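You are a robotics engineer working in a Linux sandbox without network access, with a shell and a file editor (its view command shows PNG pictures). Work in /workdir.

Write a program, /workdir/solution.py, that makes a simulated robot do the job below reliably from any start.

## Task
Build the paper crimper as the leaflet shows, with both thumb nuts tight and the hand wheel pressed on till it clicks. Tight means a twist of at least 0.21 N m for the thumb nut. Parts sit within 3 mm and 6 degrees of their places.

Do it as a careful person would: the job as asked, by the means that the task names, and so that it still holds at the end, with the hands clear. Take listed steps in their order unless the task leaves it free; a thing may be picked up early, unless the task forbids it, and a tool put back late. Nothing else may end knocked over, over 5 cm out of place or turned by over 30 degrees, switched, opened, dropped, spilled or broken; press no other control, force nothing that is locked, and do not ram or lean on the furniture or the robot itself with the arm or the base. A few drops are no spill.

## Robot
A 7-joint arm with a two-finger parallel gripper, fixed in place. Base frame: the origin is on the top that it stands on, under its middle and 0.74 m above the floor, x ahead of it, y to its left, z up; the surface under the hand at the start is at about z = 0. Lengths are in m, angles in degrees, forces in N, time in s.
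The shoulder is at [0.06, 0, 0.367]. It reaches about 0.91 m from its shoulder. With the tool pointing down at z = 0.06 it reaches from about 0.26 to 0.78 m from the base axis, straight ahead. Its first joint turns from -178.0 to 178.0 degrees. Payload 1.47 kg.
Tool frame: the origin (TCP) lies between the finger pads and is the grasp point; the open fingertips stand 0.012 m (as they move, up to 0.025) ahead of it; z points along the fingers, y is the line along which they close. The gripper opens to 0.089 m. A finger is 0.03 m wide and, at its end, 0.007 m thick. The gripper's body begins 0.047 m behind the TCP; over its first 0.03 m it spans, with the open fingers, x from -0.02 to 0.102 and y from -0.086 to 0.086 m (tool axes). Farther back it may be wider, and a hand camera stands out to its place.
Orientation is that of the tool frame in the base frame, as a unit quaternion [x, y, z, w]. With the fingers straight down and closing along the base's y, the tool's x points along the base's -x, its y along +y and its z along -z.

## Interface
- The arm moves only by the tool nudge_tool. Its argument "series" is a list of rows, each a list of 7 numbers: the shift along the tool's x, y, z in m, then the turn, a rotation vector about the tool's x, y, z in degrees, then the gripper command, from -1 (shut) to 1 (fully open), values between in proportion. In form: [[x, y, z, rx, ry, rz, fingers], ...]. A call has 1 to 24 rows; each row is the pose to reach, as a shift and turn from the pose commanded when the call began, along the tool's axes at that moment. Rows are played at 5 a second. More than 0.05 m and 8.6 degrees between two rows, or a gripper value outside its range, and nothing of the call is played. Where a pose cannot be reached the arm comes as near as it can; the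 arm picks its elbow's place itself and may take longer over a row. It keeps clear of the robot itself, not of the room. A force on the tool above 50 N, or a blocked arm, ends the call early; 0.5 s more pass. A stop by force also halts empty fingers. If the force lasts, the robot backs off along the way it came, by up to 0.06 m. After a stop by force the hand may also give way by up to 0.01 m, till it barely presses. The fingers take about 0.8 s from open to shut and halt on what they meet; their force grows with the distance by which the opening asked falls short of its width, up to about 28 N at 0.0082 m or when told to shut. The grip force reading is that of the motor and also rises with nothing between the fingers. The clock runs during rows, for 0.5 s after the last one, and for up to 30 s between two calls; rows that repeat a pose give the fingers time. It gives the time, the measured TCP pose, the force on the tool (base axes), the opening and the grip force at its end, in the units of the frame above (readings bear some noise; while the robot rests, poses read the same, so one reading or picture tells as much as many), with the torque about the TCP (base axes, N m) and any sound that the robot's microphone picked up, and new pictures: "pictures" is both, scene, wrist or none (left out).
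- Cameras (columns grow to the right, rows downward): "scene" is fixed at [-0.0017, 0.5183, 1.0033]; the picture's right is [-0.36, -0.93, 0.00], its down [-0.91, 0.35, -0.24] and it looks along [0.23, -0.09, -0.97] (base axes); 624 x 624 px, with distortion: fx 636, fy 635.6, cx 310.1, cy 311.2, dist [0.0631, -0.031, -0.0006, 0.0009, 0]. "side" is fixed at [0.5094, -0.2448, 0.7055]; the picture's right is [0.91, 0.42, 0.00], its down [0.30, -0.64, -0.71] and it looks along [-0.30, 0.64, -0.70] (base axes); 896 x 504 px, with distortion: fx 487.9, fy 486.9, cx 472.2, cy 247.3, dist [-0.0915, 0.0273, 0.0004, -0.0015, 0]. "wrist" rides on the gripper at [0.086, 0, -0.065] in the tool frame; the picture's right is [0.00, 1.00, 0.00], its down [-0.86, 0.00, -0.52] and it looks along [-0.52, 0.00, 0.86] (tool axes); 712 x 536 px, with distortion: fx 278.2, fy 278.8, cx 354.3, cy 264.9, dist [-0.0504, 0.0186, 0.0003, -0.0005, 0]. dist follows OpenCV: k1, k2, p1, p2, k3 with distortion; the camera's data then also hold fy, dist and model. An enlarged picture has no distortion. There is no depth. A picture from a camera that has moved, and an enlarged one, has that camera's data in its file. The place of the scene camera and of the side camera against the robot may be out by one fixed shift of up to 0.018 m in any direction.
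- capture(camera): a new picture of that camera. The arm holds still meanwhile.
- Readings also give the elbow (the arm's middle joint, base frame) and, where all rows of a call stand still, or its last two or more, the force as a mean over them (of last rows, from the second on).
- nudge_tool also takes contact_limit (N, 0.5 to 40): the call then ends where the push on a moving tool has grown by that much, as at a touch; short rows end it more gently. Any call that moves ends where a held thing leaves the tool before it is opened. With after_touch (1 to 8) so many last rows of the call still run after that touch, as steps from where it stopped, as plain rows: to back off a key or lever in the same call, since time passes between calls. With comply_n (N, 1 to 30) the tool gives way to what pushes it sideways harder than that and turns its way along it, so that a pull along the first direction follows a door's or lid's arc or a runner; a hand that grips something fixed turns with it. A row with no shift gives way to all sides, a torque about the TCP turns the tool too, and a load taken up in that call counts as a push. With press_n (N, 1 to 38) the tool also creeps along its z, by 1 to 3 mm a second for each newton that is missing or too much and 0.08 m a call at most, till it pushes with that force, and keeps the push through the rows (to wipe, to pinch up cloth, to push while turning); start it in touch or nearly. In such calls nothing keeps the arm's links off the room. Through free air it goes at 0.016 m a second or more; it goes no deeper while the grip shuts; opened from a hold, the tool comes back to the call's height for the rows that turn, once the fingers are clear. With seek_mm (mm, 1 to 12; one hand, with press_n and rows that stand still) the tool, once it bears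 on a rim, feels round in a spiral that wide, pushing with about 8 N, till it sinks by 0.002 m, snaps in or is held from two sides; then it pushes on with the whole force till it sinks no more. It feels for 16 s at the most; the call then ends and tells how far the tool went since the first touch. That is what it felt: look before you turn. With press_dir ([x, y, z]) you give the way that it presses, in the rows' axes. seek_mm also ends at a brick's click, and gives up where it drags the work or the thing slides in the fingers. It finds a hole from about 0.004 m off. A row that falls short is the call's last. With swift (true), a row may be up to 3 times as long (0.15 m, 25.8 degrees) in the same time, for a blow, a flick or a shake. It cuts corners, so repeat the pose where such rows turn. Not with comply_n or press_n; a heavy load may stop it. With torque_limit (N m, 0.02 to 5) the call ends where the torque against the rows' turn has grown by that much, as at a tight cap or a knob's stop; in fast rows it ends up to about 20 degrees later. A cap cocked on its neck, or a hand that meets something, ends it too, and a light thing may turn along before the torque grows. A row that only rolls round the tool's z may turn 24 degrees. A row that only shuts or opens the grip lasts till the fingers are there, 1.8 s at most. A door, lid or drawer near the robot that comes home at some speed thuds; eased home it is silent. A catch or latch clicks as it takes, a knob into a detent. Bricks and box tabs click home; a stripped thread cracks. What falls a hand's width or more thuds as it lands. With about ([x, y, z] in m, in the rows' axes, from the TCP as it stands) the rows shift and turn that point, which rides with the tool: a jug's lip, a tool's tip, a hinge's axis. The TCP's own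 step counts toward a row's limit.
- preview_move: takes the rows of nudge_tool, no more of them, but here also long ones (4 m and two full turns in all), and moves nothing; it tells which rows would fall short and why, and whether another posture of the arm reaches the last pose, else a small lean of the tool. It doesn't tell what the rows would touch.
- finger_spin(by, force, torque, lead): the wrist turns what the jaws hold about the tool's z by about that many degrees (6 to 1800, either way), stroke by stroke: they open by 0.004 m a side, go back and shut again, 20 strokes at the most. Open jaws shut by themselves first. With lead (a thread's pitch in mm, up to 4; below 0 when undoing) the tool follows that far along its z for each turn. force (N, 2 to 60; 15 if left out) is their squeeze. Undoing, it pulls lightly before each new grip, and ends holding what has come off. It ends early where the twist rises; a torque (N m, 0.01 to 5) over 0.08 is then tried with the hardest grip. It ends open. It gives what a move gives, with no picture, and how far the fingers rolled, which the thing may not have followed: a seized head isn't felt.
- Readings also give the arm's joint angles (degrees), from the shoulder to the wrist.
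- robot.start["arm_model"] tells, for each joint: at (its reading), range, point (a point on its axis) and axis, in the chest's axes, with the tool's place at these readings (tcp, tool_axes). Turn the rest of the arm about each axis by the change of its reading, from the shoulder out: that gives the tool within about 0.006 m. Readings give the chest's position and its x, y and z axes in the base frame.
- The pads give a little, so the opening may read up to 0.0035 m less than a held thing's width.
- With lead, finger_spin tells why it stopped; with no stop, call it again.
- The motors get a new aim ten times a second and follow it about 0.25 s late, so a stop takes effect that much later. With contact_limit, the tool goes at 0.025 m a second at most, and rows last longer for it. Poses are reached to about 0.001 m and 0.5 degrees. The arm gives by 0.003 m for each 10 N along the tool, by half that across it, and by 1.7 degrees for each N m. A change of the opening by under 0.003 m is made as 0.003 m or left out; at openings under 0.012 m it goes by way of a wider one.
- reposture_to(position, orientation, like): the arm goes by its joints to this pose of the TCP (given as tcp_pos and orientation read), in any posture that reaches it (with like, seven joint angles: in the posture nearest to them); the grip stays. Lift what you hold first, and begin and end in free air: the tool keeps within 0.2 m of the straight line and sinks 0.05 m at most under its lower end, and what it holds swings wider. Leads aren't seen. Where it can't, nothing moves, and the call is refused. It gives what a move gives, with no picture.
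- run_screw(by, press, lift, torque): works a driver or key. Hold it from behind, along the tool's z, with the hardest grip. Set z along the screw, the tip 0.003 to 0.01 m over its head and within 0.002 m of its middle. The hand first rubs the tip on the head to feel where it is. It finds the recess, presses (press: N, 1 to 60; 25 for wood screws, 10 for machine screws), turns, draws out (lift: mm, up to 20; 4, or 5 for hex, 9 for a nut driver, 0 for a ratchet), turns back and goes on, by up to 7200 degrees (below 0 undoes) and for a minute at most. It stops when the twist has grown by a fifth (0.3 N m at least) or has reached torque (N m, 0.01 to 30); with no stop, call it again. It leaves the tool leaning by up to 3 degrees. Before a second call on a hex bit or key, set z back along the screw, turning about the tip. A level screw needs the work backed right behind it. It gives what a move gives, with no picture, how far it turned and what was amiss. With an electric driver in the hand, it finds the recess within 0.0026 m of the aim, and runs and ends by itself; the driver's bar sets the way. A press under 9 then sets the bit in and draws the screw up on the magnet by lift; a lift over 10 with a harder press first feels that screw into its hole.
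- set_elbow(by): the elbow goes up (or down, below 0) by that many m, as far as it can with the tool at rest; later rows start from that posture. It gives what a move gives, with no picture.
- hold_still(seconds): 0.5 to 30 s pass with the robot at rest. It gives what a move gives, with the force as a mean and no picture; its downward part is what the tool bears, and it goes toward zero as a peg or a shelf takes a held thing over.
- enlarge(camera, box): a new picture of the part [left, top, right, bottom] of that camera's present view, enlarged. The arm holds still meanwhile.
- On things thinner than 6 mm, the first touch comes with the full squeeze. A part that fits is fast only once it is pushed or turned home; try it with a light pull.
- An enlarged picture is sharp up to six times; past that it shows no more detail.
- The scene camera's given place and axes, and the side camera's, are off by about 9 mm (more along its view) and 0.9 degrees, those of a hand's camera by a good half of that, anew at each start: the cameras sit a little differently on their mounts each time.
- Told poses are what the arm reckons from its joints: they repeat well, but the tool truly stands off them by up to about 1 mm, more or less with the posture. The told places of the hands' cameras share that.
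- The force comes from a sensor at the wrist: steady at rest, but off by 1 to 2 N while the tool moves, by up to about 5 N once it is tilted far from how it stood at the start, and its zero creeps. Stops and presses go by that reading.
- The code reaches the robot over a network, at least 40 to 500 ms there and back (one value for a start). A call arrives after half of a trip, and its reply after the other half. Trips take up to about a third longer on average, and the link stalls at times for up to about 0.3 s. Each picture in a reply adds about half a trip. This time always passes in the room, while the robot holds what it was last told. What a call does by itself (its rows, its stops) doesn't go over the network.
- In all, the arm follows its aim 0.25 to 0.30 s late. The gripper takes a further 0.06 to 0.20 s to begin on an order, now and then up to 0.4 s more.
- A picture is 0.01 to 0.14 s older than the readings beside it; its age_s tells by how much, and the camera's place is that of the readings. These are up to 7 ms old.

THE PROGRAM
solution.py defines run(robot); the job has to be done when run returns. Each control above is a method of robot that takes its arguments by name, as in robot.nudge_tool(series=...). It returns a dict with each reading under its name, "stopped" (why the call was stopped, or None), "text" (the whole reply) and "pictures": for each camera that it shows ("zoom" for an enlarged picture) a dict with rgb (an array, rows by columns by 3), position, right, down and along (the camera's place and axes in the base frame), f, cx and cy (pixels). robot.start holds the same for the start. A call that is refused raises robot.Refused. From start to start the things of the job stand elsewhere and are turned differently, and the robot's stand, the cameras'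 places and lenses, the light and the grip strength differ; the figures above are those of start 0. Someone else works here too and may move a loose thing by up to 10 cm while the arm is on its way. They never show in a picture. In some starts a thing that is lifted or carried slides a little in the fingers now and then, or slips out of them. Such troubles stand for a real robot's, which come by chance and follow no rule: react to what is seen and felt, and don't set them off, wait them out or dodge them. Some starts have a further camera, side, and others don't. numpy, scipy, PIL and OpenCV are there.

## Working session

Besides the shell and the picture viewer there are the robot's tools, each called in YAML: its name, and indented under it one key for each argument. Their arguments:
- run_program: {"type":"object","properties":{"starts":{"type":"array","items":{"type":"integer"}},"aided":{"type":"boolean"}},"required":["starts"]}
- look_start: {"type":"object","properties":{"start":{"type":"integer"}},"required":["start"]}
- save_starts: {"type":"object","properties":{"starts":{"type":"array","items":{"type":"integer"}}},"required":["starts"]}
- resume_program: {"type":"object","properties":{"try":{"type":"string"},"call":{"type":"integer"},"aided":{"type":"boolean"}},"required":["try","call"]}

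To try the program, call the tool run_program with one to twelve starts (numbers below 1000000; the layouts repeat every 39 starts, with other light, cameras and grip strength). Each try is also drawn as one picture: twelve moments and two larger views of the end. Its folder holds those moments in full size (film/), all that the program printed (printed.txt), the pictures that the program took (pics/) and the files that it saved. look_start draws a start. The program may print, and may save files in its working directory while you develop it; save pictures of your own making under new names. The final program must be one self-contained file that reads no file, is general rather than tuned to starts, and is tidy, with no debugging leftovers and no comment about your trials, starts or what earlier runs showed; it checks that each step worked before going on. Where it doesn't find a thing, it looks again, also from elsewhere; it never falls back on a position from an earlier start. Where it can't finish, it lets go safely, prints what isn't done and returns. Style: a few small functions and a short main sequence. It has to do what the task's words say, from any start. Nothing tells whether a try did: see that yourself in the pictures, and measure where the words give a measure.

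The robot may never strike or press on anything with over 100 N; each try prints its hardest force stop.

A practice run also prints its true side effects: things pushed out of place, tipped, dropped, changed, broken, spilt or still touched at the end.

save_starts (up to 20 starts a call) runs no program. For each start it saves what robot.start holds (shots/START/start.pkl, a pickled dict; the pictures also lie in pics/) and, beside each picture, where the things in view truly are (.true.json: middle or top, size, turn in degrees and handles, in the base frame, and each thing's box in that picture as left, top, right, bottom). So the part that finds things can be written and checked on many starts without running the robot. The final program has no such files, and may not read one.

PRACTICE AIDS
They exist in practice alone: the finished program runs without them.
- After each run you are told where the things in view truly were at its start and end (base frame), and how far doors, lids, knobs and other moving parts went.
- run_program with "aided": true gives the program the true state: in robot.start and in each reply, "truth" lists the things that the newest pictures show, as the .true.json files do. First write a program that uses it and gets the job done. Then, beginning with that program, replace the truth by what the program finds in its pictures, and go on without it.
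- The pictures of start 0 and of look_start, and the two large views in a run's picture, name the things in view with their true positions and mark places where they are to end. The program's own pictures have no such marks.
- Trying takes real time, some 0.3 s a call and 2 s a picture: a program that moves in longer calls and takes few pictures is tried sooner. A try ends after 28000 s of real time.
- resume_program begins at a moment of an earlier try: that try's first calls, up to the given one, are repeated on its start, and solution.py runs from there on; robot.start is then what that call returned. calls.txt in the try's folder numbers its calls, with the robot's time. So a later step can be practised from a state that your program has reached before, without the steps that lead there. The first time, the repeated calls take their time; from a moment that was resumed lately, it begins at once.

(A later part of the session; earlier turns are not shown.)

```bash
cd /workdir && cat src/10_geom.py src/20_parts.py src/30_vision.py
```

```text
"""Builds the paper crimper, part by part, in the order of its leaflet.

Parts are found and measured by fitting their shapes to the edges in the wrist camera's pictures.
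Each is fetched, felt into its place and looked at there; after a mishap its step is begun anew.
"""
import contextlib
import functools

import cv2
import numpy as np
from scipy.ndimage import gaussian_filter1d
from scipy.optimize import least_squares
from scipy.spatial.transform import Rotation

MM = 0.001
CELL = 1.5 * MM  # of the plan views in which parts are looked for
X, Y, Z = np.eye(3)


# ---------------------------------------------------------------- poses

def pose(at=(0, 0, 0), turn=(0, 0, 0)):
    """4 x 4 pose from a place and a rotation vector in degrees."""
    T = np.eye(4)
    T[:3, :3] = Rotation.from_rotvec(np.asarray(turn, float), degrees=True).as_matrix()
    T[:3, 3] = at
    return T


def inv(T):
    return np.linalg.inv(T)


def apply(T, points):
    return np.asarray(points, float) @ T[:3, :3].T + T[:3, 3]


def turn_of(T):
    return Rotation.from_matrix(T[:3, :3]).as_rotvec(degrees=True)


def yaw_of(T):
    return np.degrees(np.arctan2(T[1, 0], T[0, 0]))


def tilt_of(T):
    return np.degrees(np.arccos(np.clip(T[2, 2], -1, 1)))


def unit(v):
    return v / np.maximum(np.linalg.norm(v, axis=-1, keepdims=True), 1e-12)


def dot(a, b):
    return np.sum(a * b, axis=-1)


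def wrap(angle, period=360):
    return (angle + period / 2) % period - period / 2


# ---------------------------------------------------------------- solids

def rect(u0, u1, v0, v1):
    return np.array([[u0, v0], [u1, v0], [u1, v1], [u0, v1]], float)


def ring(radius, u=0, v=0, sides=24, start=0):
    a = np.radians(start + np.arange(sides) * 360 / sides)
    return np.c_[u + radius * np.cos(a), v + radius * np.sin(a)]


class Prism:
    """An outline (mm, anticlockwise) with holes, drawn out along z or along x.
    A faint one hides what is behind it but shows no edges; step is the gap between the points on its edges."""

    def __init__(self, outline, low, high, along='z', holes=(), bevel=0.0, faint=False, step=None):
        self.loops = [np.asarray(outline, float) * MM] + [h[::-1] * MM for h in holes]
        self.low, self.high = sorted((low * MM, high * MM))
        self.axes = np.array([X, Y, Z] if along == 'z' else [Y, Z, X])
        self.bevel, self.faint, self.step = bevel * MM, faint, step
        self.a = np.concatenate(self.loops)
        self.b = np.concatenate([np.roll(loop, -1, 0) for loop in self.loops])

    def covers(self, uv):
        u, v = uv[..., :1], uv[..., 1:2]
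        a, d = self.a, self.b - self.a
        spans = (a[:, 1] > v) != (self.b[:, 1] > v)
        crossing = a[:, 0] + (v - a[:, 1]) * d[:, 0] / np.where(d[:, 1] == 0, 1, d[:, 1])
        return np.sum(spans & (u < crossing), -1) % 2 == 1

    def holds(self, points):
        q = points @ self.axes.T
        return (q[:, 2] > self.low) & (q[:, 2] < self.high) & self.covers(q)

    def blocks(self, eye, points):
        """Which of the sight lines from the eye to the points pass through the prism."""
        e, d = self.axes @ eye, (points - eye) @ self.axes.T
        dz = np.where(np.abs(d[:, 2]) < 1e-9, 1e-9, d[:, 2])
        t = np.sort(np.c_[self.low - e[2], self.high - e[2]] / dz[:, None], 1).clip(0, 1)
        side, w = self.b - self.a, self.a - e[:2]
        det = d[:, :1] * side[:, 1] - d[:, 1:2] * side[:, 0]
        det = np.where(np.abs(det) < 1e-15, 1e-15, det)
        along = (w[:, 0] * side[:, 1] - w[:, 1] * side[:, 0]) / det
        across = (w[:, 0] * d[:, 1:2] - w[:, 1] * d[:, :1]) / det
        wall = ((across >= 0) & (across <= 1) & (along > t[:, :1]) & (along < t[:, 1:])).any(1)
        return (t[:, 1] > t[:, 0]) & (wall | self.covers(e[:2] + t[:, :1] * d[:, :2]))

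    def edges(self, step):
        """Rows of: point, direction, the two faces' normals, bevel, whether it is a mere facet."""
        rows = []

        def line(p, q, n1, n2, facet, bevel):
            count = max(1, round(np.linalg.norm(q - p) / step))
            for s in (np.arange(count) + 0.5) / count:
                rows.append(np.r_[(np.array([p + s * (q - p), unit(q - p), n1, n2]) @ self.axes).ravel(),
                                  bevel, facet])

        for loop in self.loops:
            ahead = np.roll(loop, -1, 0)
            normals = unit(np.c_[(ahead - loop)[:, 1], (loop - ahead)[:, 0], np.zeros(len(loop))])
            for p, q, n, before in zip(loop, ahead, normals, np.roll(normals, 1, 0)):
                line(np.r_[p, self.low], np.r_[q, self.low], n, -Z, 0, self.bevel)
                line(np.r_[p, self.high], np.r_[q, self.high], n, Z, 0, self.bevel)
                facet, convex = n @ before > 0.85, np.cross(before, n)[2] > 0
                if convex or not facet:
                    line(np.r_[p, self.low], np.r_[p, self.high], before, n if convex else -n,
                         facet, self.bevel * (convex and not facet))
        return np.array(rows)


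class Shape:
    """A union of prisms, with points along its edges."""

    def __init__(self, prisms, step=2.5):
        self.prisms = prisms
        rows = []
        for prism in (prism for prism in prisms if not prism.faint):
            e = prism.edges((prism.step or step) * MM)
            p, n1, n2 = e[:, :3], e[:, 6:9] * 0.05 * MM, e[:, 9:12] * 0.05 * MM
            others = [o for o in prisms if o is not prism and not o.faint]
            one, two, both = (np.any([o.holds(p + d) for o in others] + [np.zeros(len(p), bool)], 0)
                              for d in (n1 - n2, n2 - n1, n1 + n2))
            e[both, 12] = 0
            rows.append(e[np.where(both, one != two, ~one & ~two)])
        e = np.concatenate(rows)
        self.points, self.dirs, self.n1, self.n2 = np.split(e[:, :12], 4, 1)
        self.bevel, self.facet = e[:, 12], e[:, 13] > 0

    def blocks(self, eye, points):
        hidden = np.zeros(len(points), bool)
        for prism in self.prisms:
            hidden[~hidden] = prism.blocks(eye, points[~hidden])
        return hidden

    def outline(self, eye):
        """The edge points that an eye sees, their directions, and which lie on the silhouette."""
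        sight = unit(eye - self.points)
        front1, front2 = dot(self.n1, sight) > 0, dot(self.n2, sight) > 0
        rim = front1 != front2
        keep = np.flatnonzero(rim | (front1 & ~self.facet))
        keep = keep[~self.blocks(eye, self.points[keep] + 0.4 * MM * sight[keep])]
        middle = (self.n1 + self.n2)[keep]
        out = unit(np.cross(self.dirs[keep], sight[keep]))
        out = np.where(rim[keep, None], out * np.sign(dot(out, middle))[:, None], unit(middle))
        inset = middle / (1 + dot(self.n1, self.n2)[keep, None])
        return self.points[keep] + self.bevel[keep, None] * (out - inset), self.dirs[keep], rim[keep]


# ---------------------------------------------------------------- the kit
# Sizes in mm. Every part has its x along the rollers and its z up, as it sits in the crimper.

def frame_shape():
    prisms = [Prism(rect(-92, 92, -75, 75), 2, 14, bevel=2)]
    upright = [[-28, 14], [28, 14], [28, 108], [12.45, 108], [12.45, 36], [-12.45, 36], [-12.45, 108], [-28, 108]]
    for end in (1, -1):
        prisms += [Prism(upright, 75 * end, 85 * end, 'x', bevel=1.1),
                   Prism(ring(4, 80 * end, -20.2 * end, sides=36), 108, 129, step=0.8)]
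        for side in (1, -1):
            prisms += [Prism(ring(9, 26 * end, 45 * side), 14, 64), Prism(ring(4, 26 * end, 45 * side), 64, 68.5)]
    return Shape(prisms)


def block_shape(height, below, above):
    """A bearing block: a web between two flanges, with a notch below, above or both."""
    arc = ring(5.35, sides=16)[:9]

    def outline(half):
        return np.vstack([[-half, 0], *[arc[::-1]] * below, [half, 0],
                          [half, height], *[arc * [1, -1] + [0, height]] * above, [-half, height]])

    return Shape([Prism(outline(12), -5.4, 5.4, 'x', bevel=0.5)]
                 + [Prism(outline(16), 5.4 * end, 9.45 * end, 'x', bevel=0.5) for end in (1, -1)], step=1)


def roller_shape(reach):
    steps = [(5, -92, -70), (8, -70, -50), (18, -50, 50), (8, 50, 70), (5, 70, reach)]
    return Shape([Prism(ring(radius), low, high, 'x') for radius, low, high in steps], step=1.5)


def table_shape():
    plate = Prism(rect(-50, 50, -24, 24), 0, 6, holes=[ring(4.4, 26), ring(4.4, -26)], bevel=1)
    return Shape([plate] + [Prism(rect(x, x + 8, -24, 24), 6, 19.8, bevel=1) for x in (-50, 42)], step=1.5)


def bridge_shape():
    plate = Prism(rect(-91, 91, -30, 30), 0, 8, holes=[ring(4.93, 80, -20.2), ring(4.93, -80, 20.2)])
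    return Shape([plate, Prism(rect(-34.5, 34.5, -7, 7), 8, 28, bevel=2)], step=1.5)


def nut_shape():
    return Shape([Prism(ring(14, sides=12), 5, 15, holes=[ring(4.35)]),
                  Prism(ring(8), 0, 5, holes=[ring(4.35)])], step=1)


def wheel_shape():
    return Shape([Prism(ring(25, sides=16), -11.2, 11.2, 'x', holes=[ring(5.55)]),
                  Prism(ring(21), 10, 14.4, 'x', faint=True), Prism(ring(14.2), 14.5, 14.7, 'x')], step=1)


def hand_shape(opening):
    """The fingers and the palm, in the tool's axes."""
    gap, tip = opening / 2 / MM, fingertip(opening) / MM
    prisms = [Prism(rect(-21, 21, -60, 60), -90, -46)]
    for inner, outer, low, high in ((gap, gap + 8, tip - 14, tip), (gap, gap + 12, tip - 38, tip - 14),
                                    (gap + 3, gap + 40, -46, tip - 38)):
        prisms += [Prism(rect(-16.5, 16.5, *sorted((inner * side, outer * side))), low, high) for side in (1, -1)]
    return Shape(prisms, step=12)


def fingertip(opening):
    """How far the fingertips stand ahead of the TCP."""
    return np.sqrt(54.7 ** 2 - (opening / 2 / MM - 9.4) ** 2) * MM - 30 * MM


def turns_about(axis, count):
    return [pose(turn=axis * 360 * i / count) for i in range(count)]


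class Kind:
    """A sort of part. It looks the same after turns about z and rolls about x, so many to the circle.
    Its body is the box (mm) that bears its colour; what lies beyond its mark along x tells its two ends apart."""

    def __init__(self, name, shape, colour, turns, rolls=1, body=None, mark=None):
        self.name, self.shape, self.colour, self.mark = name, shape, colour, mark
        low, high = shape.points.min(0), shape.points.max(0)
        self.size, self.middle = high - low, Z * (low + high) / 2
        self.body = self.size if body is None else np.array(body) * MM
        self.corners = np.array(np.meshgrid(*zip(low, high))).reshape(3, -1).T
        self.turns = [pose(self.middle) @ turn @ roll @ pose(-self.middle)
                      for turn in turns_about(Z, turns) for roll in turns_about(X, rolls)]

    def stood(self, turn, at=(0, 0, 0)):
        """The pose in which the part, so turned, rests on a tray or the mat."""
        T = turn @ pose(-self.middle)
        return pose([at[0], at[1], 3 * MM - apply(T, self.shape.points)[:, 2].min()]) @ T

    def box(self, T, scale):
        """The corners of a box round the part, whichever way round it lies."""
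        return apply(T, self.middle + scale * np.vstack([self.corners - self.middle, self.middle - self.corners]))

    def uprightness(self, T):
        return max((T @ turn)[2, 2] for turn in self.turns)


FRAME = Kind('crimper frame', frame_shape(), 'teal', 2)
SADDLE = Kind('brass saddle', block_shape(16, False, True), 'brass', 2)
SPACER = Kind('white spacer', block_shape(36.4, True, True), 'white', 2, 2)
KEEPER = Kind('black keeper', block_shape(19, True, False), 'black', 2)
DRIVE = Kind('drive roller', roller_shape(114), 'steel', 1, 18, body=(100, 36, 36), mark=96)
TOP = Kind('top roller', roller_shape(92), 'pink', 2, 18, body=(100, 36, 36))
TABLE = Kind('feed table', table_shape(), 'white', 2)
BRIDGE = Kind('crimper bridge', bridge_shape(), 'teal', 2)
NUT = Kind('thumb nut', nut_shape(), 'brass', 12)
WHEEL = Kind('hand wheel', wheel_shape(), 'black', 1, 16, mark=14.4)


# ---------------------------------------------------------------- seeing

PAPER = np.array([1.03, 1, 0.94])  # the tint of the palest things on the bench
SURE = 0.6  # the share of a part's edges that must be found where it is taken to be
LEVEL = np.array([5, 5, 2, 0.5, 0.5, 6])  # how far off (mm, degrees) the sighting of a part may be that stands level,
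ANYHOW = np.array([5, 5, 5, 8, 8, 8])  # of one that may lean,
ROUGH = np.array([8, 8, 10, 0.7, 0.7, 6])  # and of one made before the camera's place has been measured


def camera_pose(picture):
    T = pose(picture['position'])
    T[:3, :3] = Rotation.from_matrix(np.c_[picture['right'], picture['down'], picture['along']]).as_matrix()
    return T


class Camera:
    """The wrist camera: its lens, its white balance, its place on the tool as told, and as measured."""

    def __init__(self, picture, tool):
        self.f, self.centre = picture['f'], np.array([picture['cx'], picture['cy']])
        self.size = np.array(picture['rgb'].shape[1::-1])
        self.told = inv(tool) @ camera_pose(picture)
        self.mount = self.told.copy()
        colours = cv2.blur(picture['rgb'] + 4.0, (5, 5)).reshape(-1, 3)
        palest = colours.min(1) * (colours.max(1) < 250)
        white = colours[palest >= np.percentile(palest, 95)].mean(0)
        self.gains = PAPER * white[1] / white

    def box_round(self, tool, points):
        """The part of the picture, in the picture's own shape, that holds the points."""
        q = apply(inv(tool @ self.mount), points)
        uv = (q[:, :2] / np.maximum(q[:, 2:], 0.02) * self.f + self.centre).clip(0, self.size)
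        size = self.size * np.clip(np.max((np.ptp(uv, axis=0) + 24) / self.size), 1 / 6, 1)
        corner = ((uv.min(0) + uv.max(0) - size) / 2).clip(0, self.size - size)
        return [int(v) for v in (*corner, *(corner + size))]


class View:
    """An undistorted picture, where the tool stood when it was taken, and the earliest view from there."""

    def __init__(self, camera, picture, tcp, opening):
        self.camera, self.rgb = camera, np.uint8(np.minimum(picture['rgb'] * camera.gains + 0.5, 255))
        self.f, self.centre = picture['f'], np.array([picture['cx'], picture['cy']])
        self.size = np.array(self.rgb.shape[1::-1])
        self.tool = camera_pose(picture) @ inv(camera.told)
        self.tool[:3, 3] = tcp
        self.hand, self.earlier, self.noise = hand_shape(opening), None, 0
        spots = np.random.default_rng(0).uniform(0, self.size, (300, 2))
        self.noise = max(0, 6 * np.percentile(self.contrast(spots, np.tile(X[:2], (300, 1)), 4), 25) - 1.5)

    @property
    def eye(self):
        return self.tool @ self.camera.mount

    def pixels(self, points):
        q = apply(inv(self.eye), points)
        return q[..., :2] / np.maximum(q[..., 2:], 1e-3) * self.f + self.centre

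    def on_plane(self, pixel, height):
        """The point at that height that a pixel shows."""
        ray = self.eye[:3, :3] @ np.r_[(pixel - self.centre) / self.f, 1]
        return self.eye[:3, 3] + ray * (height - self.eye[2, 3]) / ray[2]

    def colours(self, grid):
        """The picture's colours at a grid of points."""
        return cv2.remap(self.rgb, np.float32(self.pixels(grid)), None, cv2.INTER_LINEAR, None, cv2.BORDER_REPLICATE)

    def shows(self, points, others=()):
        """Which points lie in the picture, hidden neither by the hand nor by the other things."""
        uv, eye = self.pixels(points), self.eye[:3, 3]
        seen = (uv > 4).all(1) & (uv < self.size - 4).all(1)
        nearer = points + unit(eye - points) * 0.8 * MM
        for shape, T in [(self.hand, self.tool)] + [(kind.shape, T) for kind, T in others]:
            seen[seen] = ~shape.blocks(apply(inv(T), eye), apply(inv(T), nearer[seen]))
        return seen

    def edges(self, kind, T, others=()):
        """The edge points of a part that show, thinned where they crowd: places, pixels and normals in the picture."""
        points, dirs, _ = kind.shape.outline(apply(inv(T), self.eye[:3, 3]))
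        points, dirs = apply(T, points), dirs @ T[:3, :3].T
        seen = self.shows(points, others)
        seen = np.flatnonzero(seen)[np.sort(np.unique(self.pixels(points[seen]) // 3 @ [1, 1j], return_index=True)[1])]
        points, uv = points[seen], self.pixels(points[seen])
        along = unit(self.pixels(points + dirs[seen] * 0.1 * MM) - uv)
        return points, uv, along[:, ::-1] * [-1, 1]

    def contrast(self, uv, normals, reach):
        """How sharply, over and above the noise, the colour changes along each normal, from -reach to reach."""
        steps = np.arange(-reach - 4, reach + 5)[None, :, None] * normals[:, None] + uv[:, None]
        strip, image = 0, shades(self)
        for aside in range(-3, 4):
            grid = (steps + aside * normals[:, None, ::-1] * [-1, 1]).astype(np.float32)
            strip = strip + cv2.remap(image, grid, None, cv2.INTER_LINEAR, borderMode=cv2.BORDER_REPLICATE)
        slope = gaussian_filter1d(strip / 7, 1.0, axis=1, order=1)[:, 4:-4]
        return np.maximum(np.linalg.norm(slope, axis=2) - self.noise, 0)


@functools.lru_cache(2)
def shades(view):
    """A view's colours on a scale on which dark and light parts are about equally noisy."""
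    return np.sqrt(view.rgb.astype(np.float32) + 4) * 16


def nearest_edges(contrast):
    """Per row, how far from the middle the likeliest edge lies, and whether there is one."""
    reach = contrast.shape[1] // 2
    before, here, after = contrast[:, :-2], contrast[:, 1:-1], contrast[:, 2:]
    offsets = np.arange(1 - reach, reach) + 0.5 * (before - after) / np.minimum(before - 2 * here + after, -1e-6)
    peaks = (here > before) & (here >= after) & (here > 1.5)
    merit = peaks * np.minimum(here, 8) * np.exp(-0.5 * (offsets / (0.6 * reach)) ** 2)
    best = np.arange(len(merit)), merit.argmax(1)
    return offsets[best], merit[best] > 0


def rarity(normals):
    """Weights, summing to 1, that let the few edges across a long part count as much as the many along it."""
    weights = dot(normals @ np.linalg.inv(normals.T @ normals + 0.06 * len(normals) * np.eye(2)), normals)
    return weights / weights.sum()


def edge_rows(views, kind, T, axes, others, reach):
    """For all edge points: how far they move (pixels for each mm or degree of the part),
    the contrast along their normals, and their weights."""
    slopes, contrasts, weights = [np.zeros((0, 6))], [np.zeros((0, 2 * reach + 1))], [[]]
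    for view in views:
        points, uv, normals = view.edges(kind, T, others)
        if len(points):
            q = apply(inv(view.eye), points)
            push = np.c_[normals, -dot(normals, q[:, :2]) / q[:, 2]] * view.f / q[:, 2:] @ view.eye[:3, :3].T @ axes
            lever = (points - apply(T, kind.middle)) @ axes
            slopes.append(np.c_[push * MM, np.radians(np.cross(lever, push))])
            contrasts.append(view.contrast(uv, normals, reach))
            weights.append(rarity(normals) * len(normals))
    return np.vstack(slopes), np.vstack(contrasts), np.concatenate(weights)


def shifted(kind, T, step, axes):
    """A pose after a step (mm, degrees) along and about the axes, through the part's middle."""
    pivot = pose(apply(T, kind.middle))
    pivot[:3, :3] = axes
    return pivot @ pose(step[:3] * MM, step[3:]) @ inv(pivot) @ T


def best_step(slopes, contrast, weights, spread):
    """The step, within about twice the spread, that lays the most edge points on edges."""
    reach, rng = contrast.shape[1] // 2, np.random.default_rng(0)
    pick = np.searchsorted(np.cumsum(weights), np.linspace(0, weights.sum(), 402)[1:-1])
    merit = contrast[pick] / (contrast[pick] + 4)
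    merit -= gaussian_filter1d(merit, 6, axis=1)
    steps = np.zeros((1, 6))
    for scale, blur in ((1, 2.5), (0.4, 2), (0.2, 1.2), (0.1, 0.7)):
        tried = steps[rng.integers(len(steps), size=2500)] + rng.normal(size=(2500, 6)) * spread * scale
        steps = np.vstack([steps, tried])
        columns = np.rint(steps @ slopes[pick].T + reach).astype(int).clip(0, 2 * reach)
        score = gaussian_filter1d(merit, blur, axis=1)[np.arange(len(pick)), columns].mean(1)
        steps = steps[np.argsort(0.001 * np.sum((steps / spread) ** 2, 1) - score)[:25]]
    return steps[0]


def fit(views, kind, T, spread, others=(), axes=np.eye(3)):
    """Refine a part's pose, known to the spread (mm, degrees), till its edges lie on those in the views.
    Gives the pose and the share of its edge points that were found."""
    spread, total, share = np.asarray(spread, float), np.zeros(6), 0.0
    for reach in (48, 8, 5, 4, 4):
        slopes, contrast, weights = edge_rows(views, kind, T, axes, others, reach)
        if len(slopes) < 20:
            return T, 0.0
        if reach > 8:
            step = best_step(slopes, contrast, weights, spread)
        else:
            offsets, found = nearest_edges(contrast)
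            step, scale = np.zeros(6), reach / 4
            for _ in range(8):
                weighted = slopes.T * found / (1 + ((offsets - slopes @ step) / scale) ** 2) ** 2 / (10 * scale ** 2)
                step = np.linalg.solve(weighted @ slopes + np.diag(spread ** -2),
                                       weighted @ offsets - total / spread ** 2)
            tolerance = np.clip(0.35 * np.linalg.norm(slopes[:, :3], axis=1), 1.5, 2.5)
            share = np.average(found & (np.abs(offsets - slopes @ step) < tolerance), weights=weights)
        T, total = shifted(kind, T, step, axes), total + step
    return T, share


def bared(view, kind, T, others):
    """The share that shows of the edges that a part in this pose would hide on other things."""
    points, uv, normals = map(np.vstack, zip(*(view.edges(*other, others) for other in others)))
    behind = ~view.shows(points, [(kind, T)])
    return nearest_edges(view.contrast(uv[behind], normals[behind], 3))[1].mean() if behind.sum() > 20 else 0


def calibrate(camera, sightings):
    """Set the camera's place on the tool so that the frame, as fitted in several views, stands in one place,
    level on the bench. Gives that place and the worst disagreement."""
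    seen = [(view.tool, inv(view.eye) @ T) for view, T in sightings]

    def solution(x):
        return camera.told @ pose(x[:3] * MM, x[3:6]), pose(x[6:9] * MM, x[9:]) @ pose(turn=Z * yaw)

    def misses(x):
        mount, frame = solution(x)
        gaps = [pose(-FRAME.middle) @ inv(frame) @ tool @ mount @ T @ pose(FRAME.middle) for tool, T in seen]
        return np.concatenate([np.r_[gap[:3, 3] / (0.3 * MM), turn_of(gap) / 0.1] for gap in gaps]
                              + [x[:3] / 10, x[3:6] / 0.6, x[8:9] / 1.5, x[9:11] / 0.1])

    first = sightings[0][1]
    yaw = yaw_of(first)
    best = least_squares(misses, np.r_[np.zeros(6), first[:2, 3] / MM, np.zeros(4)], loss='soft_l1')
    camera.mount, frame = solution(best.x)
    return frame, np.abs(best.fun).max()
```

```bash
cd /workdir && cat src/35_search.py src/40_arm.py src/45_plan.py
```

```text
def ramp(x, zero, one):
    return np.clip((x - zero) / (one - zero), 0, 1)


def likeness(rgb, colour):
    """How much each pixel looks like the colour, from 0 to 1."""
    hue, saturation, value = cv2.split(cv2.cvtColor(cv2.blur(rgb, (2, 2)).astype(np.float32) + 4, cv2.COLOR_RGB2HSV))
    grey, shade = ramp(saturation, 0.32, 0.2), np.log(value)
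    if colour in ('white', 'black', 'grey'):
        return grey * {'white': ramp(shade, 4.3, 5.5), 'black': ramp(shade, 5.0, 3.6), 'grey': 1}[colour]
    if colour == 'steel':
        return 0.5 * grey * ramp(cv2.blur(np.abs(shade - cv2.blur(shade, (7, 7))), (5, 5)), 0.01, 0.1)
    middle, width, least = {'teal': (190, 24, 0.12), 'pink': (347, 30, 0.2), 'brass': (46, 22, 0.42),
                            'green': (148, 32, 0.1)}[colour]
    return ramp(np.abs(wrap(hue - middle)), width, 0.6 * width) * ramp(saturation, least, least + 0.12)


def grain(rgb):
    """The direction of the edge through each pixel, as a complex number of twice its angle."""
    shade = np.sqrt(rgb.astype(np.float32) + 4) * 16
    slope = np.sum((np.gradient(shade, axis=1) + 1j * np.gradient(shade, axis=0)) ** 2, 2)
    return -slope / (np.abs(slope) + 16)


def lattice(columns, rows):
    y, x = np.mgrid[-rows:rows + 1, -columns:columns + 1] * CELL
    return np.dstack([x, y, np.zeros_like(x)])


@functools.cache
def stencils(kind):
    """A part at rest as seen from above: the height of its edges and, for each yaw, their grain, its footprint
    and the grain of its flutes."""
    T = kind.stood(pose())
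    points, dirs, _ = kind.shape.outline(apply(inv(T), 5 * Z))
    level = np.abs(dirs @ T[2, :3]) < 0.5
    points, dirs = apply(T, points[level]), dirs[level] @ T[:3, :3].T
    radius, found = int((np.linalg.norm(points[:, :2], axis=1).max() + 10 * MM) / CELL), {}
    for yaw in range(0, 180, 10 if radius < 40 else 5):
        turn, edges = pose(turn=Z * yaw), np.zeros((2 * radius + 1,) * 2, complex)
        at = np.rint(apply(turn, points) / CELL).astype(int) + radius
        np.add.at(edges, (at[:, 1], at[:, 0]), (apply(turn, dirs) @ [1, 1j, 0]) ** 2 * rarity(dirs[:, :2]))
        beyond = (np.abs(apply(inv(turn), lattice(radius, radius))) - kind.body / 2).max(2)
        inside, around = beyond < 0, (beyond > 4 * MM) & (beyond < 10 * MM)
        flutes = inside / inside.sum() * np.exp(2j * np.radians(yaw))
        found[yaw] = np.float32([edges.real, edges.imag, inside / inside.sum() - around / around.sum()]
                                + [flutes.real, flutes.imag] * (kind is DRIVE))
    return np.median(points[:, 2]), found


def plan_view(view, height):
    """The view laid out on a level plane: its cells' places, their colours, and which of them are in the view."""
    grid = apply(pose(view.on_plane(view.size / 2, height), Z * yaw_of(view.eye)), lattice(230, 190))
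    uv = view.pixels(grid)
    return grid, view.colours(grid), ((uv > 0) & (uv < view.size)).all(2)


def changes(view, height):
    """The cells of a plan view where something solid has come or gone since the earliest view from there."""
    grid, plan, known = plan_view(view, height)
    now, then = (np.sqrt(cv2.blur(rgb, (2, 2)) + 4.0) for rgb in (plan, view.earlier.colours(grid)))
    changed = np.linalg.norm(now - then * np.median((now / then)[known]), axis=2) > 0.9
    return np.float32(cv2.morphologyEx(np.uint8(changed & known), cv2.MORPH_OPEN, np.ones((5, 5))))


def roomiest(view):
    """How much room there is on the bare cutting mat, and where."""
    grid, plan, known = plan_view(view, 2 * MM)
    room = cv2.distanceTransform(np.uint8(known & (cv2.blur(likeness(plan, 'green'), (5, 5)) > 0.4)), cv2.DIST_L2, 5)
    room = np.minimum(room * CELL, np.linalg.norm(grid, axis=2) - 0.27)
    return room.max(), grid.reshape(-1, 3)[room.argmax()]


@functools.lru_cache(24)
def candidates(view, kind, astray):
    """The places on the bench that look most like a part at rest, by edges and colour: score, pose, and whether
    it is new there. That counts only for a part that has gone astray."""
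    height, by_yaw = stencils(kind)
    grid, plan, known = plan_view(view, height)
    edges = grain(plan) * known
    flutes = edges * likeness(plan, 'grey')
    layers = np.float32([edges.real, edges.imag, likeness(plan, kind.colour), flutes.real, flutes.imag])
    scores = np.array([sum(cv2.filter2D(layer, -1, kernel) for layer, kernel in zip(layers, kernels)) * known
                       for kernels in by_yaw.values()])
    news = astray * cv2.blur(changes(view, height), (int(np.median(kind.body) / CELL),) * 2)
    best, found = scores.max(0) * (1 + 2 * news), []
    for _ in range(8):
        i, j = np.unravel_index(best.argmax(), best.shape)
        yaw = yaw_of(view.eye) + list(by_yaw)[scores[:, i, j].argmax()]
        found.append((best[i, j], kind.stood(pose(turn=Z * yaw), grid[i, j]), news[i, j] > 0.1))
        cv2.circle(best, (int(j), int(i)), int((kind.body.min() / 2 + 15 * MM) / CELL), 0, -1)
    return found


def slide(view, kind, T):
    """Turn and shift a part on the bench till its edges run most like those in the view. Gives score and pose."""
    field, best = grain(view.rgb), (0, T)
    shifts = np.mgrid[-20:21, -20:21].reshape(2, -1).T
    middle = apply(T, kind.middle)
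    step = np.degrees(3.5 * MM / np.linalg.norm(kind.corners - kind.middle, axis=1).max())
    for yaw in np.add.outer((0, 90), step * np.arange(-4, 5)).ravel():
        turned = shifted(kind, T, np.r_[0, 0, 0, Z * yaw], np.eye(3))
        _, uv, normals = view.edges(kind, turned)
        if len(uv) > 20:
            some = np.searchsorted(np.cumsum(rarity(normals)), np.linspace(0, 1, 202)[1:-1])
            at = (np.rint(uv[some]).astype(int) + shifts[:, None]).clip(0, view.size - 1)
            scores = -np.real(field[at[..., 1], at[..., 0]] @ (normals[some] @ [1, -1j]) ** 2) / len(some)
            if scores.max() > best[0]:
                shift = view.on_plane(view.pixels(middle) + shifts[scores.argmax()], middle[2]) - middle
                best = scores.max(), pose(shift) @ turned
    return best[0] * view.shows(apply(best[1], kind.corners)).mean(), best[1]


def mark_seen(view, kind, T):
    """Up to 1 if the part's marked end shows where this pose puts it, down to -1 if it is missing there."""
    points, uv, normals = view.edges(kind, T)
    marked = apply(inv(T), points)[:, 0] > kind.mark * MM
    if marked.sum() < 9:
        return 0
    return np.clip(np.median(view.contrast(uv[marked], normals[marked], 3).max(1)) / 4 - 1, -1, 1)


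def identify(view, kind, T, spread, others):
    """Fit a part that may lie some way off this pose, or end for end. Gives its pose and the share found."""
    shifts = (0, -14, 14) if kind in (DRIVE, TOP) else (0,)
    T, _ = max((fit([view], kind, T @ pose(X * x * MM), spread, others) for x in shifts), key=lambda seen: seen[1])
    if not kind.mark:
        return fit([view], kind, T, spread / 2, others)
    return max((fit([view], kind, T @ turn, spread / 2, others) for turn in turns_about(Z, 2)),
               key=lambda seen: seen[1] + 0.08 * mark_seen(view, kind, seen[0]))


@functools.cache
def rests(kind):
    """The turns in which a part may come to rest, 30 degrees apart, but for those that look the same."""
    found = []
    for turn in (pose(turn=Z * yaw) @ pose(turn=side) for yaw in (0, 30, 60)
                 for side in Rotation.create_group('O').as_rotvec(degrees=True)):
        if not any(np.allclose(turn[:, :3], (other @ same)[:, :3], atol=0.2) for other in found for same in kind.turns):
            found.append(turn)
    return found


def tumbled(views, kind, T, others):
    """Fit a part that may lie on any side about this pose. Gives its pose and the share found."""
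    shifts, seen = 15 * MM * np.array([0 * X] + [X, Y, -X, -Y] * (kind is WHEEL)), [(T, 0)]
    for pixel in views[0].pixels(apply(T, kind.middle) + shifts):
        for turn in (pose(turn=Z * yaw_of(T)) @ rest for rest in rests(kind)):
            seen.append((kind.stood(turn, views[0].on_plane(pixel, apply(kind.stood(turn), kind.middle)[2])), 0))
    for count in (len(seen), 8, 4, 2):
        seen = sorted((fit(views, kind, T, ANYHOW, others) for T, _ in seen[:count]), key=lambda seen: -seen[1])
    return identify(views[-1], kind, seen[0][0], LEVEL / 2, others) if kind is DRIVE else seen[0]


# ---------------------------------------------------------------- moving

FULL_OPENING = 0.0887
CLEAR = 0.22  # a height of the TCP at which hand and load pass over everything on the bench
SHOULDER = np.array([0.06, 0, 0.367])


def facing_down(at, heading, pitch=0):
    """A tool pose with the fingers down and the camera towards the heading, raised by the pitch."""
    return pose(at, Z * heading) @ pose(turn=X * 180) @ pose(turn=Y * pitch)


def bearing(point):
    return np.degrees(np.arctan2(point[1], point[0] - SHOULDER[0]))


def stretch(T):
    """How far the wrist stands from the shoulder in a tool pose; 1 is the straight arm."""
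    wrist = apply(T, -0.247 * Z) - SHOULDER
    return np.linalg.norm(wrist - 0.076 * unit(wrist - dot(wrist, T[:3, 2]) * T[:3, 2])) / 0.649


def to_polar(T):
    """Radius, height, bearing, roll and lean of a tool pose. Mixing these keeps the wrist inside its range."""
    at, around = T[:3, 3], bearing(T[:3, 3])
    T = pose(turn=-Z * around) @ T
    lean = unit(np.cross(T[:3, 2], Z)) * (180 - tilt_of(T))
    return np.r_[np.linalg.norm((at - SHOULDER)[:2]), at[2], around, yaw_of(pose(turn=-lean) @ T), lean[:2]]


def from_polar(radius, height, around, roll, *lean):
    return pose(SHOULDER * X, Z * around) @ pose([radius, 0, height], [*lean, 0]) @ facing_down([0, 0, 0], roll)


def way_through(poses, step):
    """Poses, close enough for one row each, on the way through the given ones."""
    way = []
    for a, b in zip(map(to_polar, poses), map(to_polar, poses[1:])):
        d = b - a
        length = np.linalg.norm([d[0], d[1], np.radians(d[2]) * max(a[0], b[0])])
        count = int(max(length / step, (abs(d[2] + d[3]) + 0.5 * abs(d[2]) + np.linalg.norm(d[4:])) / 8)) + 1
        way += [from_polar(*(a + d * (i + 1) / count)) for i in range(count)]
    return way


def within_reach(tool):
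    """The tool pose, leant about the fingertips till the arm is neither too straight nor folded too far."""
    tip = pose(apply(tool, 20 * MM * Z), Z * bearing(tool[:3, 3]))
    for lean in np.arange(30) * np.sign(0.6 - stretch(tool)):
        leant = tip @ pose(turn=Y * lean) @ inv(tip) @ tool
        if 0.25 < stretch(leant) < 0.985:
            break
    return leant


def drawn_back(tool, by):
    return within_reach(within_reach(tool) @ pose(-by * Z))


def raised(tool, by):
    return within_reach(pose(Z * by) @ tool)


def overhead(T):
    """A pose near this one from which the arm can swing across the bench."""
    radius, height, around, roll, *_ = to_polar(T)
    return T if height > CLEAR else from_polar(np.clip(radius, 0.25, 0.66), CLEAR, around, roll, 0, 0)


class Mishap(Exception):
    """Something went wrong, and the step has to be begun anew."""


class Slip(Mishap):
    """The part has left the fingers."""


class Load:
    """A part in the fingers: its width there, its pose in the hand, and the pose that it was taken from."""

    def __init__(self, kind, width, held, source):
        self.kind, self.width, self.held, self.source = kind, width, held, source


class Arm:
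    def __init__(self, robot):
        self.robot, self.now, self.asked = robot, robot.start, FULL_OPENING
        self.load, self.heard = None, ''
        self.camera = Camera(robot.start['pictures']['wrist'], self.tool)

    @property
    def tool(self):
        T = pose(self.now['tcp_pos'])
        T[:3, :3] = Rotation.from_quat(self.now['orientation']).as_matrix()
        return T

    @property
    def opening(self):
        return self.now['opening']

    def call(self, control, **arguments):
        """Work a control, listen, and notice if the load is gone. Tells whether the arm did as it was asked."""
        try:
            self.now = getattr(self.robot, control)(**arguments)
        except self.robot.Refused:
            self.now = dict(self.now, stopped='refused')
            return False
        self.heard += str(self.now.get('heard', ''))
        if self.load and self.opening < self.load.width / 2:
            self.load = None
            raise Slip('it slipped out of the fingers')
        return not self.now['stopped'] and 'out of reach' not in self.now['text']

    def play(self, poses, **options):
        """Go through the poses. Tells whether nothing stopped the arm."""
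        start, fingers = self.tool, float(np.clip(2 * self.asked / FULL_OPENING - 1, -1, 1))
        for i in range(0, len(poses), 24):
            steps = [inv(start) @ T for T in poses[i:i + 24]]
            rows = [[*step[:3, 3].tolist(), *turn_of(step).tolist(), fingers] for step in steps]
            if not self.call('nudge_tool', series=rows, **options):
                return False
            start = start @ steps[-1]
        return True

    def move(self, goal, **options):
        """Go to the goal through free air, and come to rest."""
        if not self.play(way_through([self.tool, goal], 0.04) + [goal] * 2, **options) and self.now['stopped']:
            raise Mishap('the arm was stopped on its way')

    def travel(self, goal):
        """Go up, across with the elbow upright, and warily down to the goal."""
        above = overhead(goal)
        if self.tool[2, 3] < CLEAR - 0.01:
            self.move(overhead(self.tool))
        _, _, around, roll, *_ = to_polar(above)
        if not self.call('reposture_to', position=above[:3, 3].tolist(), like=[around, 10, 0, 120, 0, 55, -roll],
                         orientation=Rotation.from_matrix(above[:3, :3]).as_quat().tolist()):
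            self.move(above)
        if goal is not above:
            self.move(goal, contact_limit=10)
        else:
            self.play([goal] * 2)

    def feel(self, goal, limit, pace=2.5 * MM):
        """Creep to the goal, but stop at a push of the limit. Tells whether it got there."""
        return self.play(way_through([self.tool, goal], pace) + [goal], contact_limit=limit)

    def set_fingers(self, opening):
        self.asked, self.load = opening, None
        self.play([self.tool] * 4)

    def let_go(self):
        """Open the fingers a little, draw them up, and open them fully."""
        self.set_fingers(self.asked or self.opening + 9 * MM)
        self.move(raised(self.tool, max(0.04, 0.165 - self.tool[2, 3])))
        self.asked = FULL_OPENING
        self.move(raised(self.tool, 0.03))

    def enlarge(self, box):
        picture = self.robot.enlarge(camera='wrist', box=box)['pictures']['zoom']
        return View(self.camera, picture, self.now['tcp_pos'], self.opening)

    def view(self, points):
        """An enlarged wrist picture of the points."""
        return self.enlarge(self.camera.box_round(self.tool, points))


# ---------------------------------------------------------------- the leaflet

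HALF_FINGER = 15.5  # mm


class Step:
    """A part, its place in the frame, from how far off it goes in, its width and how it may be held,
    and how far short of its place it slides freely (mm). A grip is the fingertips' lowest point on the part,
    a heading, a pitch and a roll about the part's x."""

    def __init__(self, kind, place, entry, width, grips, free=0, end=1):
        self.kind, self.width, self.entry, self.free = kind, width * MM, np.array(entry) * MM, free * MM
        self.place = pose(turn=Z * 90 * (1 - end)) @ pose(np.array(place) * MM)
        self.grips = [self.grip(*grip) for grip in grips]

    def grip(self, tip, heading, pitch, roll=0):
        middle = (tip + Z * HALF_FINGER * abs(np.sin(np.radians(pitch)))) * MM
        return pose(turn=X * roll) @ facing_down(middle, heading, pitch) @ pose(-Z * fingertip(self.width))


def pair(*details):
    return [Step(*details, end=end) for end in (1, -1)]


STEPS = [
    *pair(SADDLE, (80, 0, 36), 72 * Z, 19, [((0, 8.5, 7), 90, 0)]),
    Step(DRIVE, (0, 0, 52), 61 * Z, 36, [((0, 0, -6.8), 180, 12)]),
    *pair(SPACER, (80, 0, 52), 56 * Z, 19, [((0, 0, 22), 90, 0)]),
    Step(TOP, (0, 0, 88.4), 25 * Z, 36, [((0, 0, -6.8), 180, 12)]),
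    *pair(KEEPER, (80, 0, 88.4), 20 * Z, 19, [((0, 0, 9.5), 90, 0)]),
    *pair(TABLE, (0, 45, 64), 6 * Z, 8,
          [((46, 0, 7.5), heading, pitch) for pitch in (12, 24, 0, -12) for heading in (90, -90)]),
    Step(BRIDGE, (0, 0, 108), 21 * Z, 14, [((0, 0, 10), heading, 0) for heading in (180, 0)]),
    *pair(NUT, (80, -20.2, 116), 13 * Z, 27, [((0, 0, 4.5), heading, 0) for heading in (90, 180, 270)], 8.3),
    Step(WHEEL, (106.9, 0, 52), 18.5 * X, 49.6, [((9.5, 0, -6), 0, -4, roll) for roll in (0, 22.5, -22.5)], 10),
]
```

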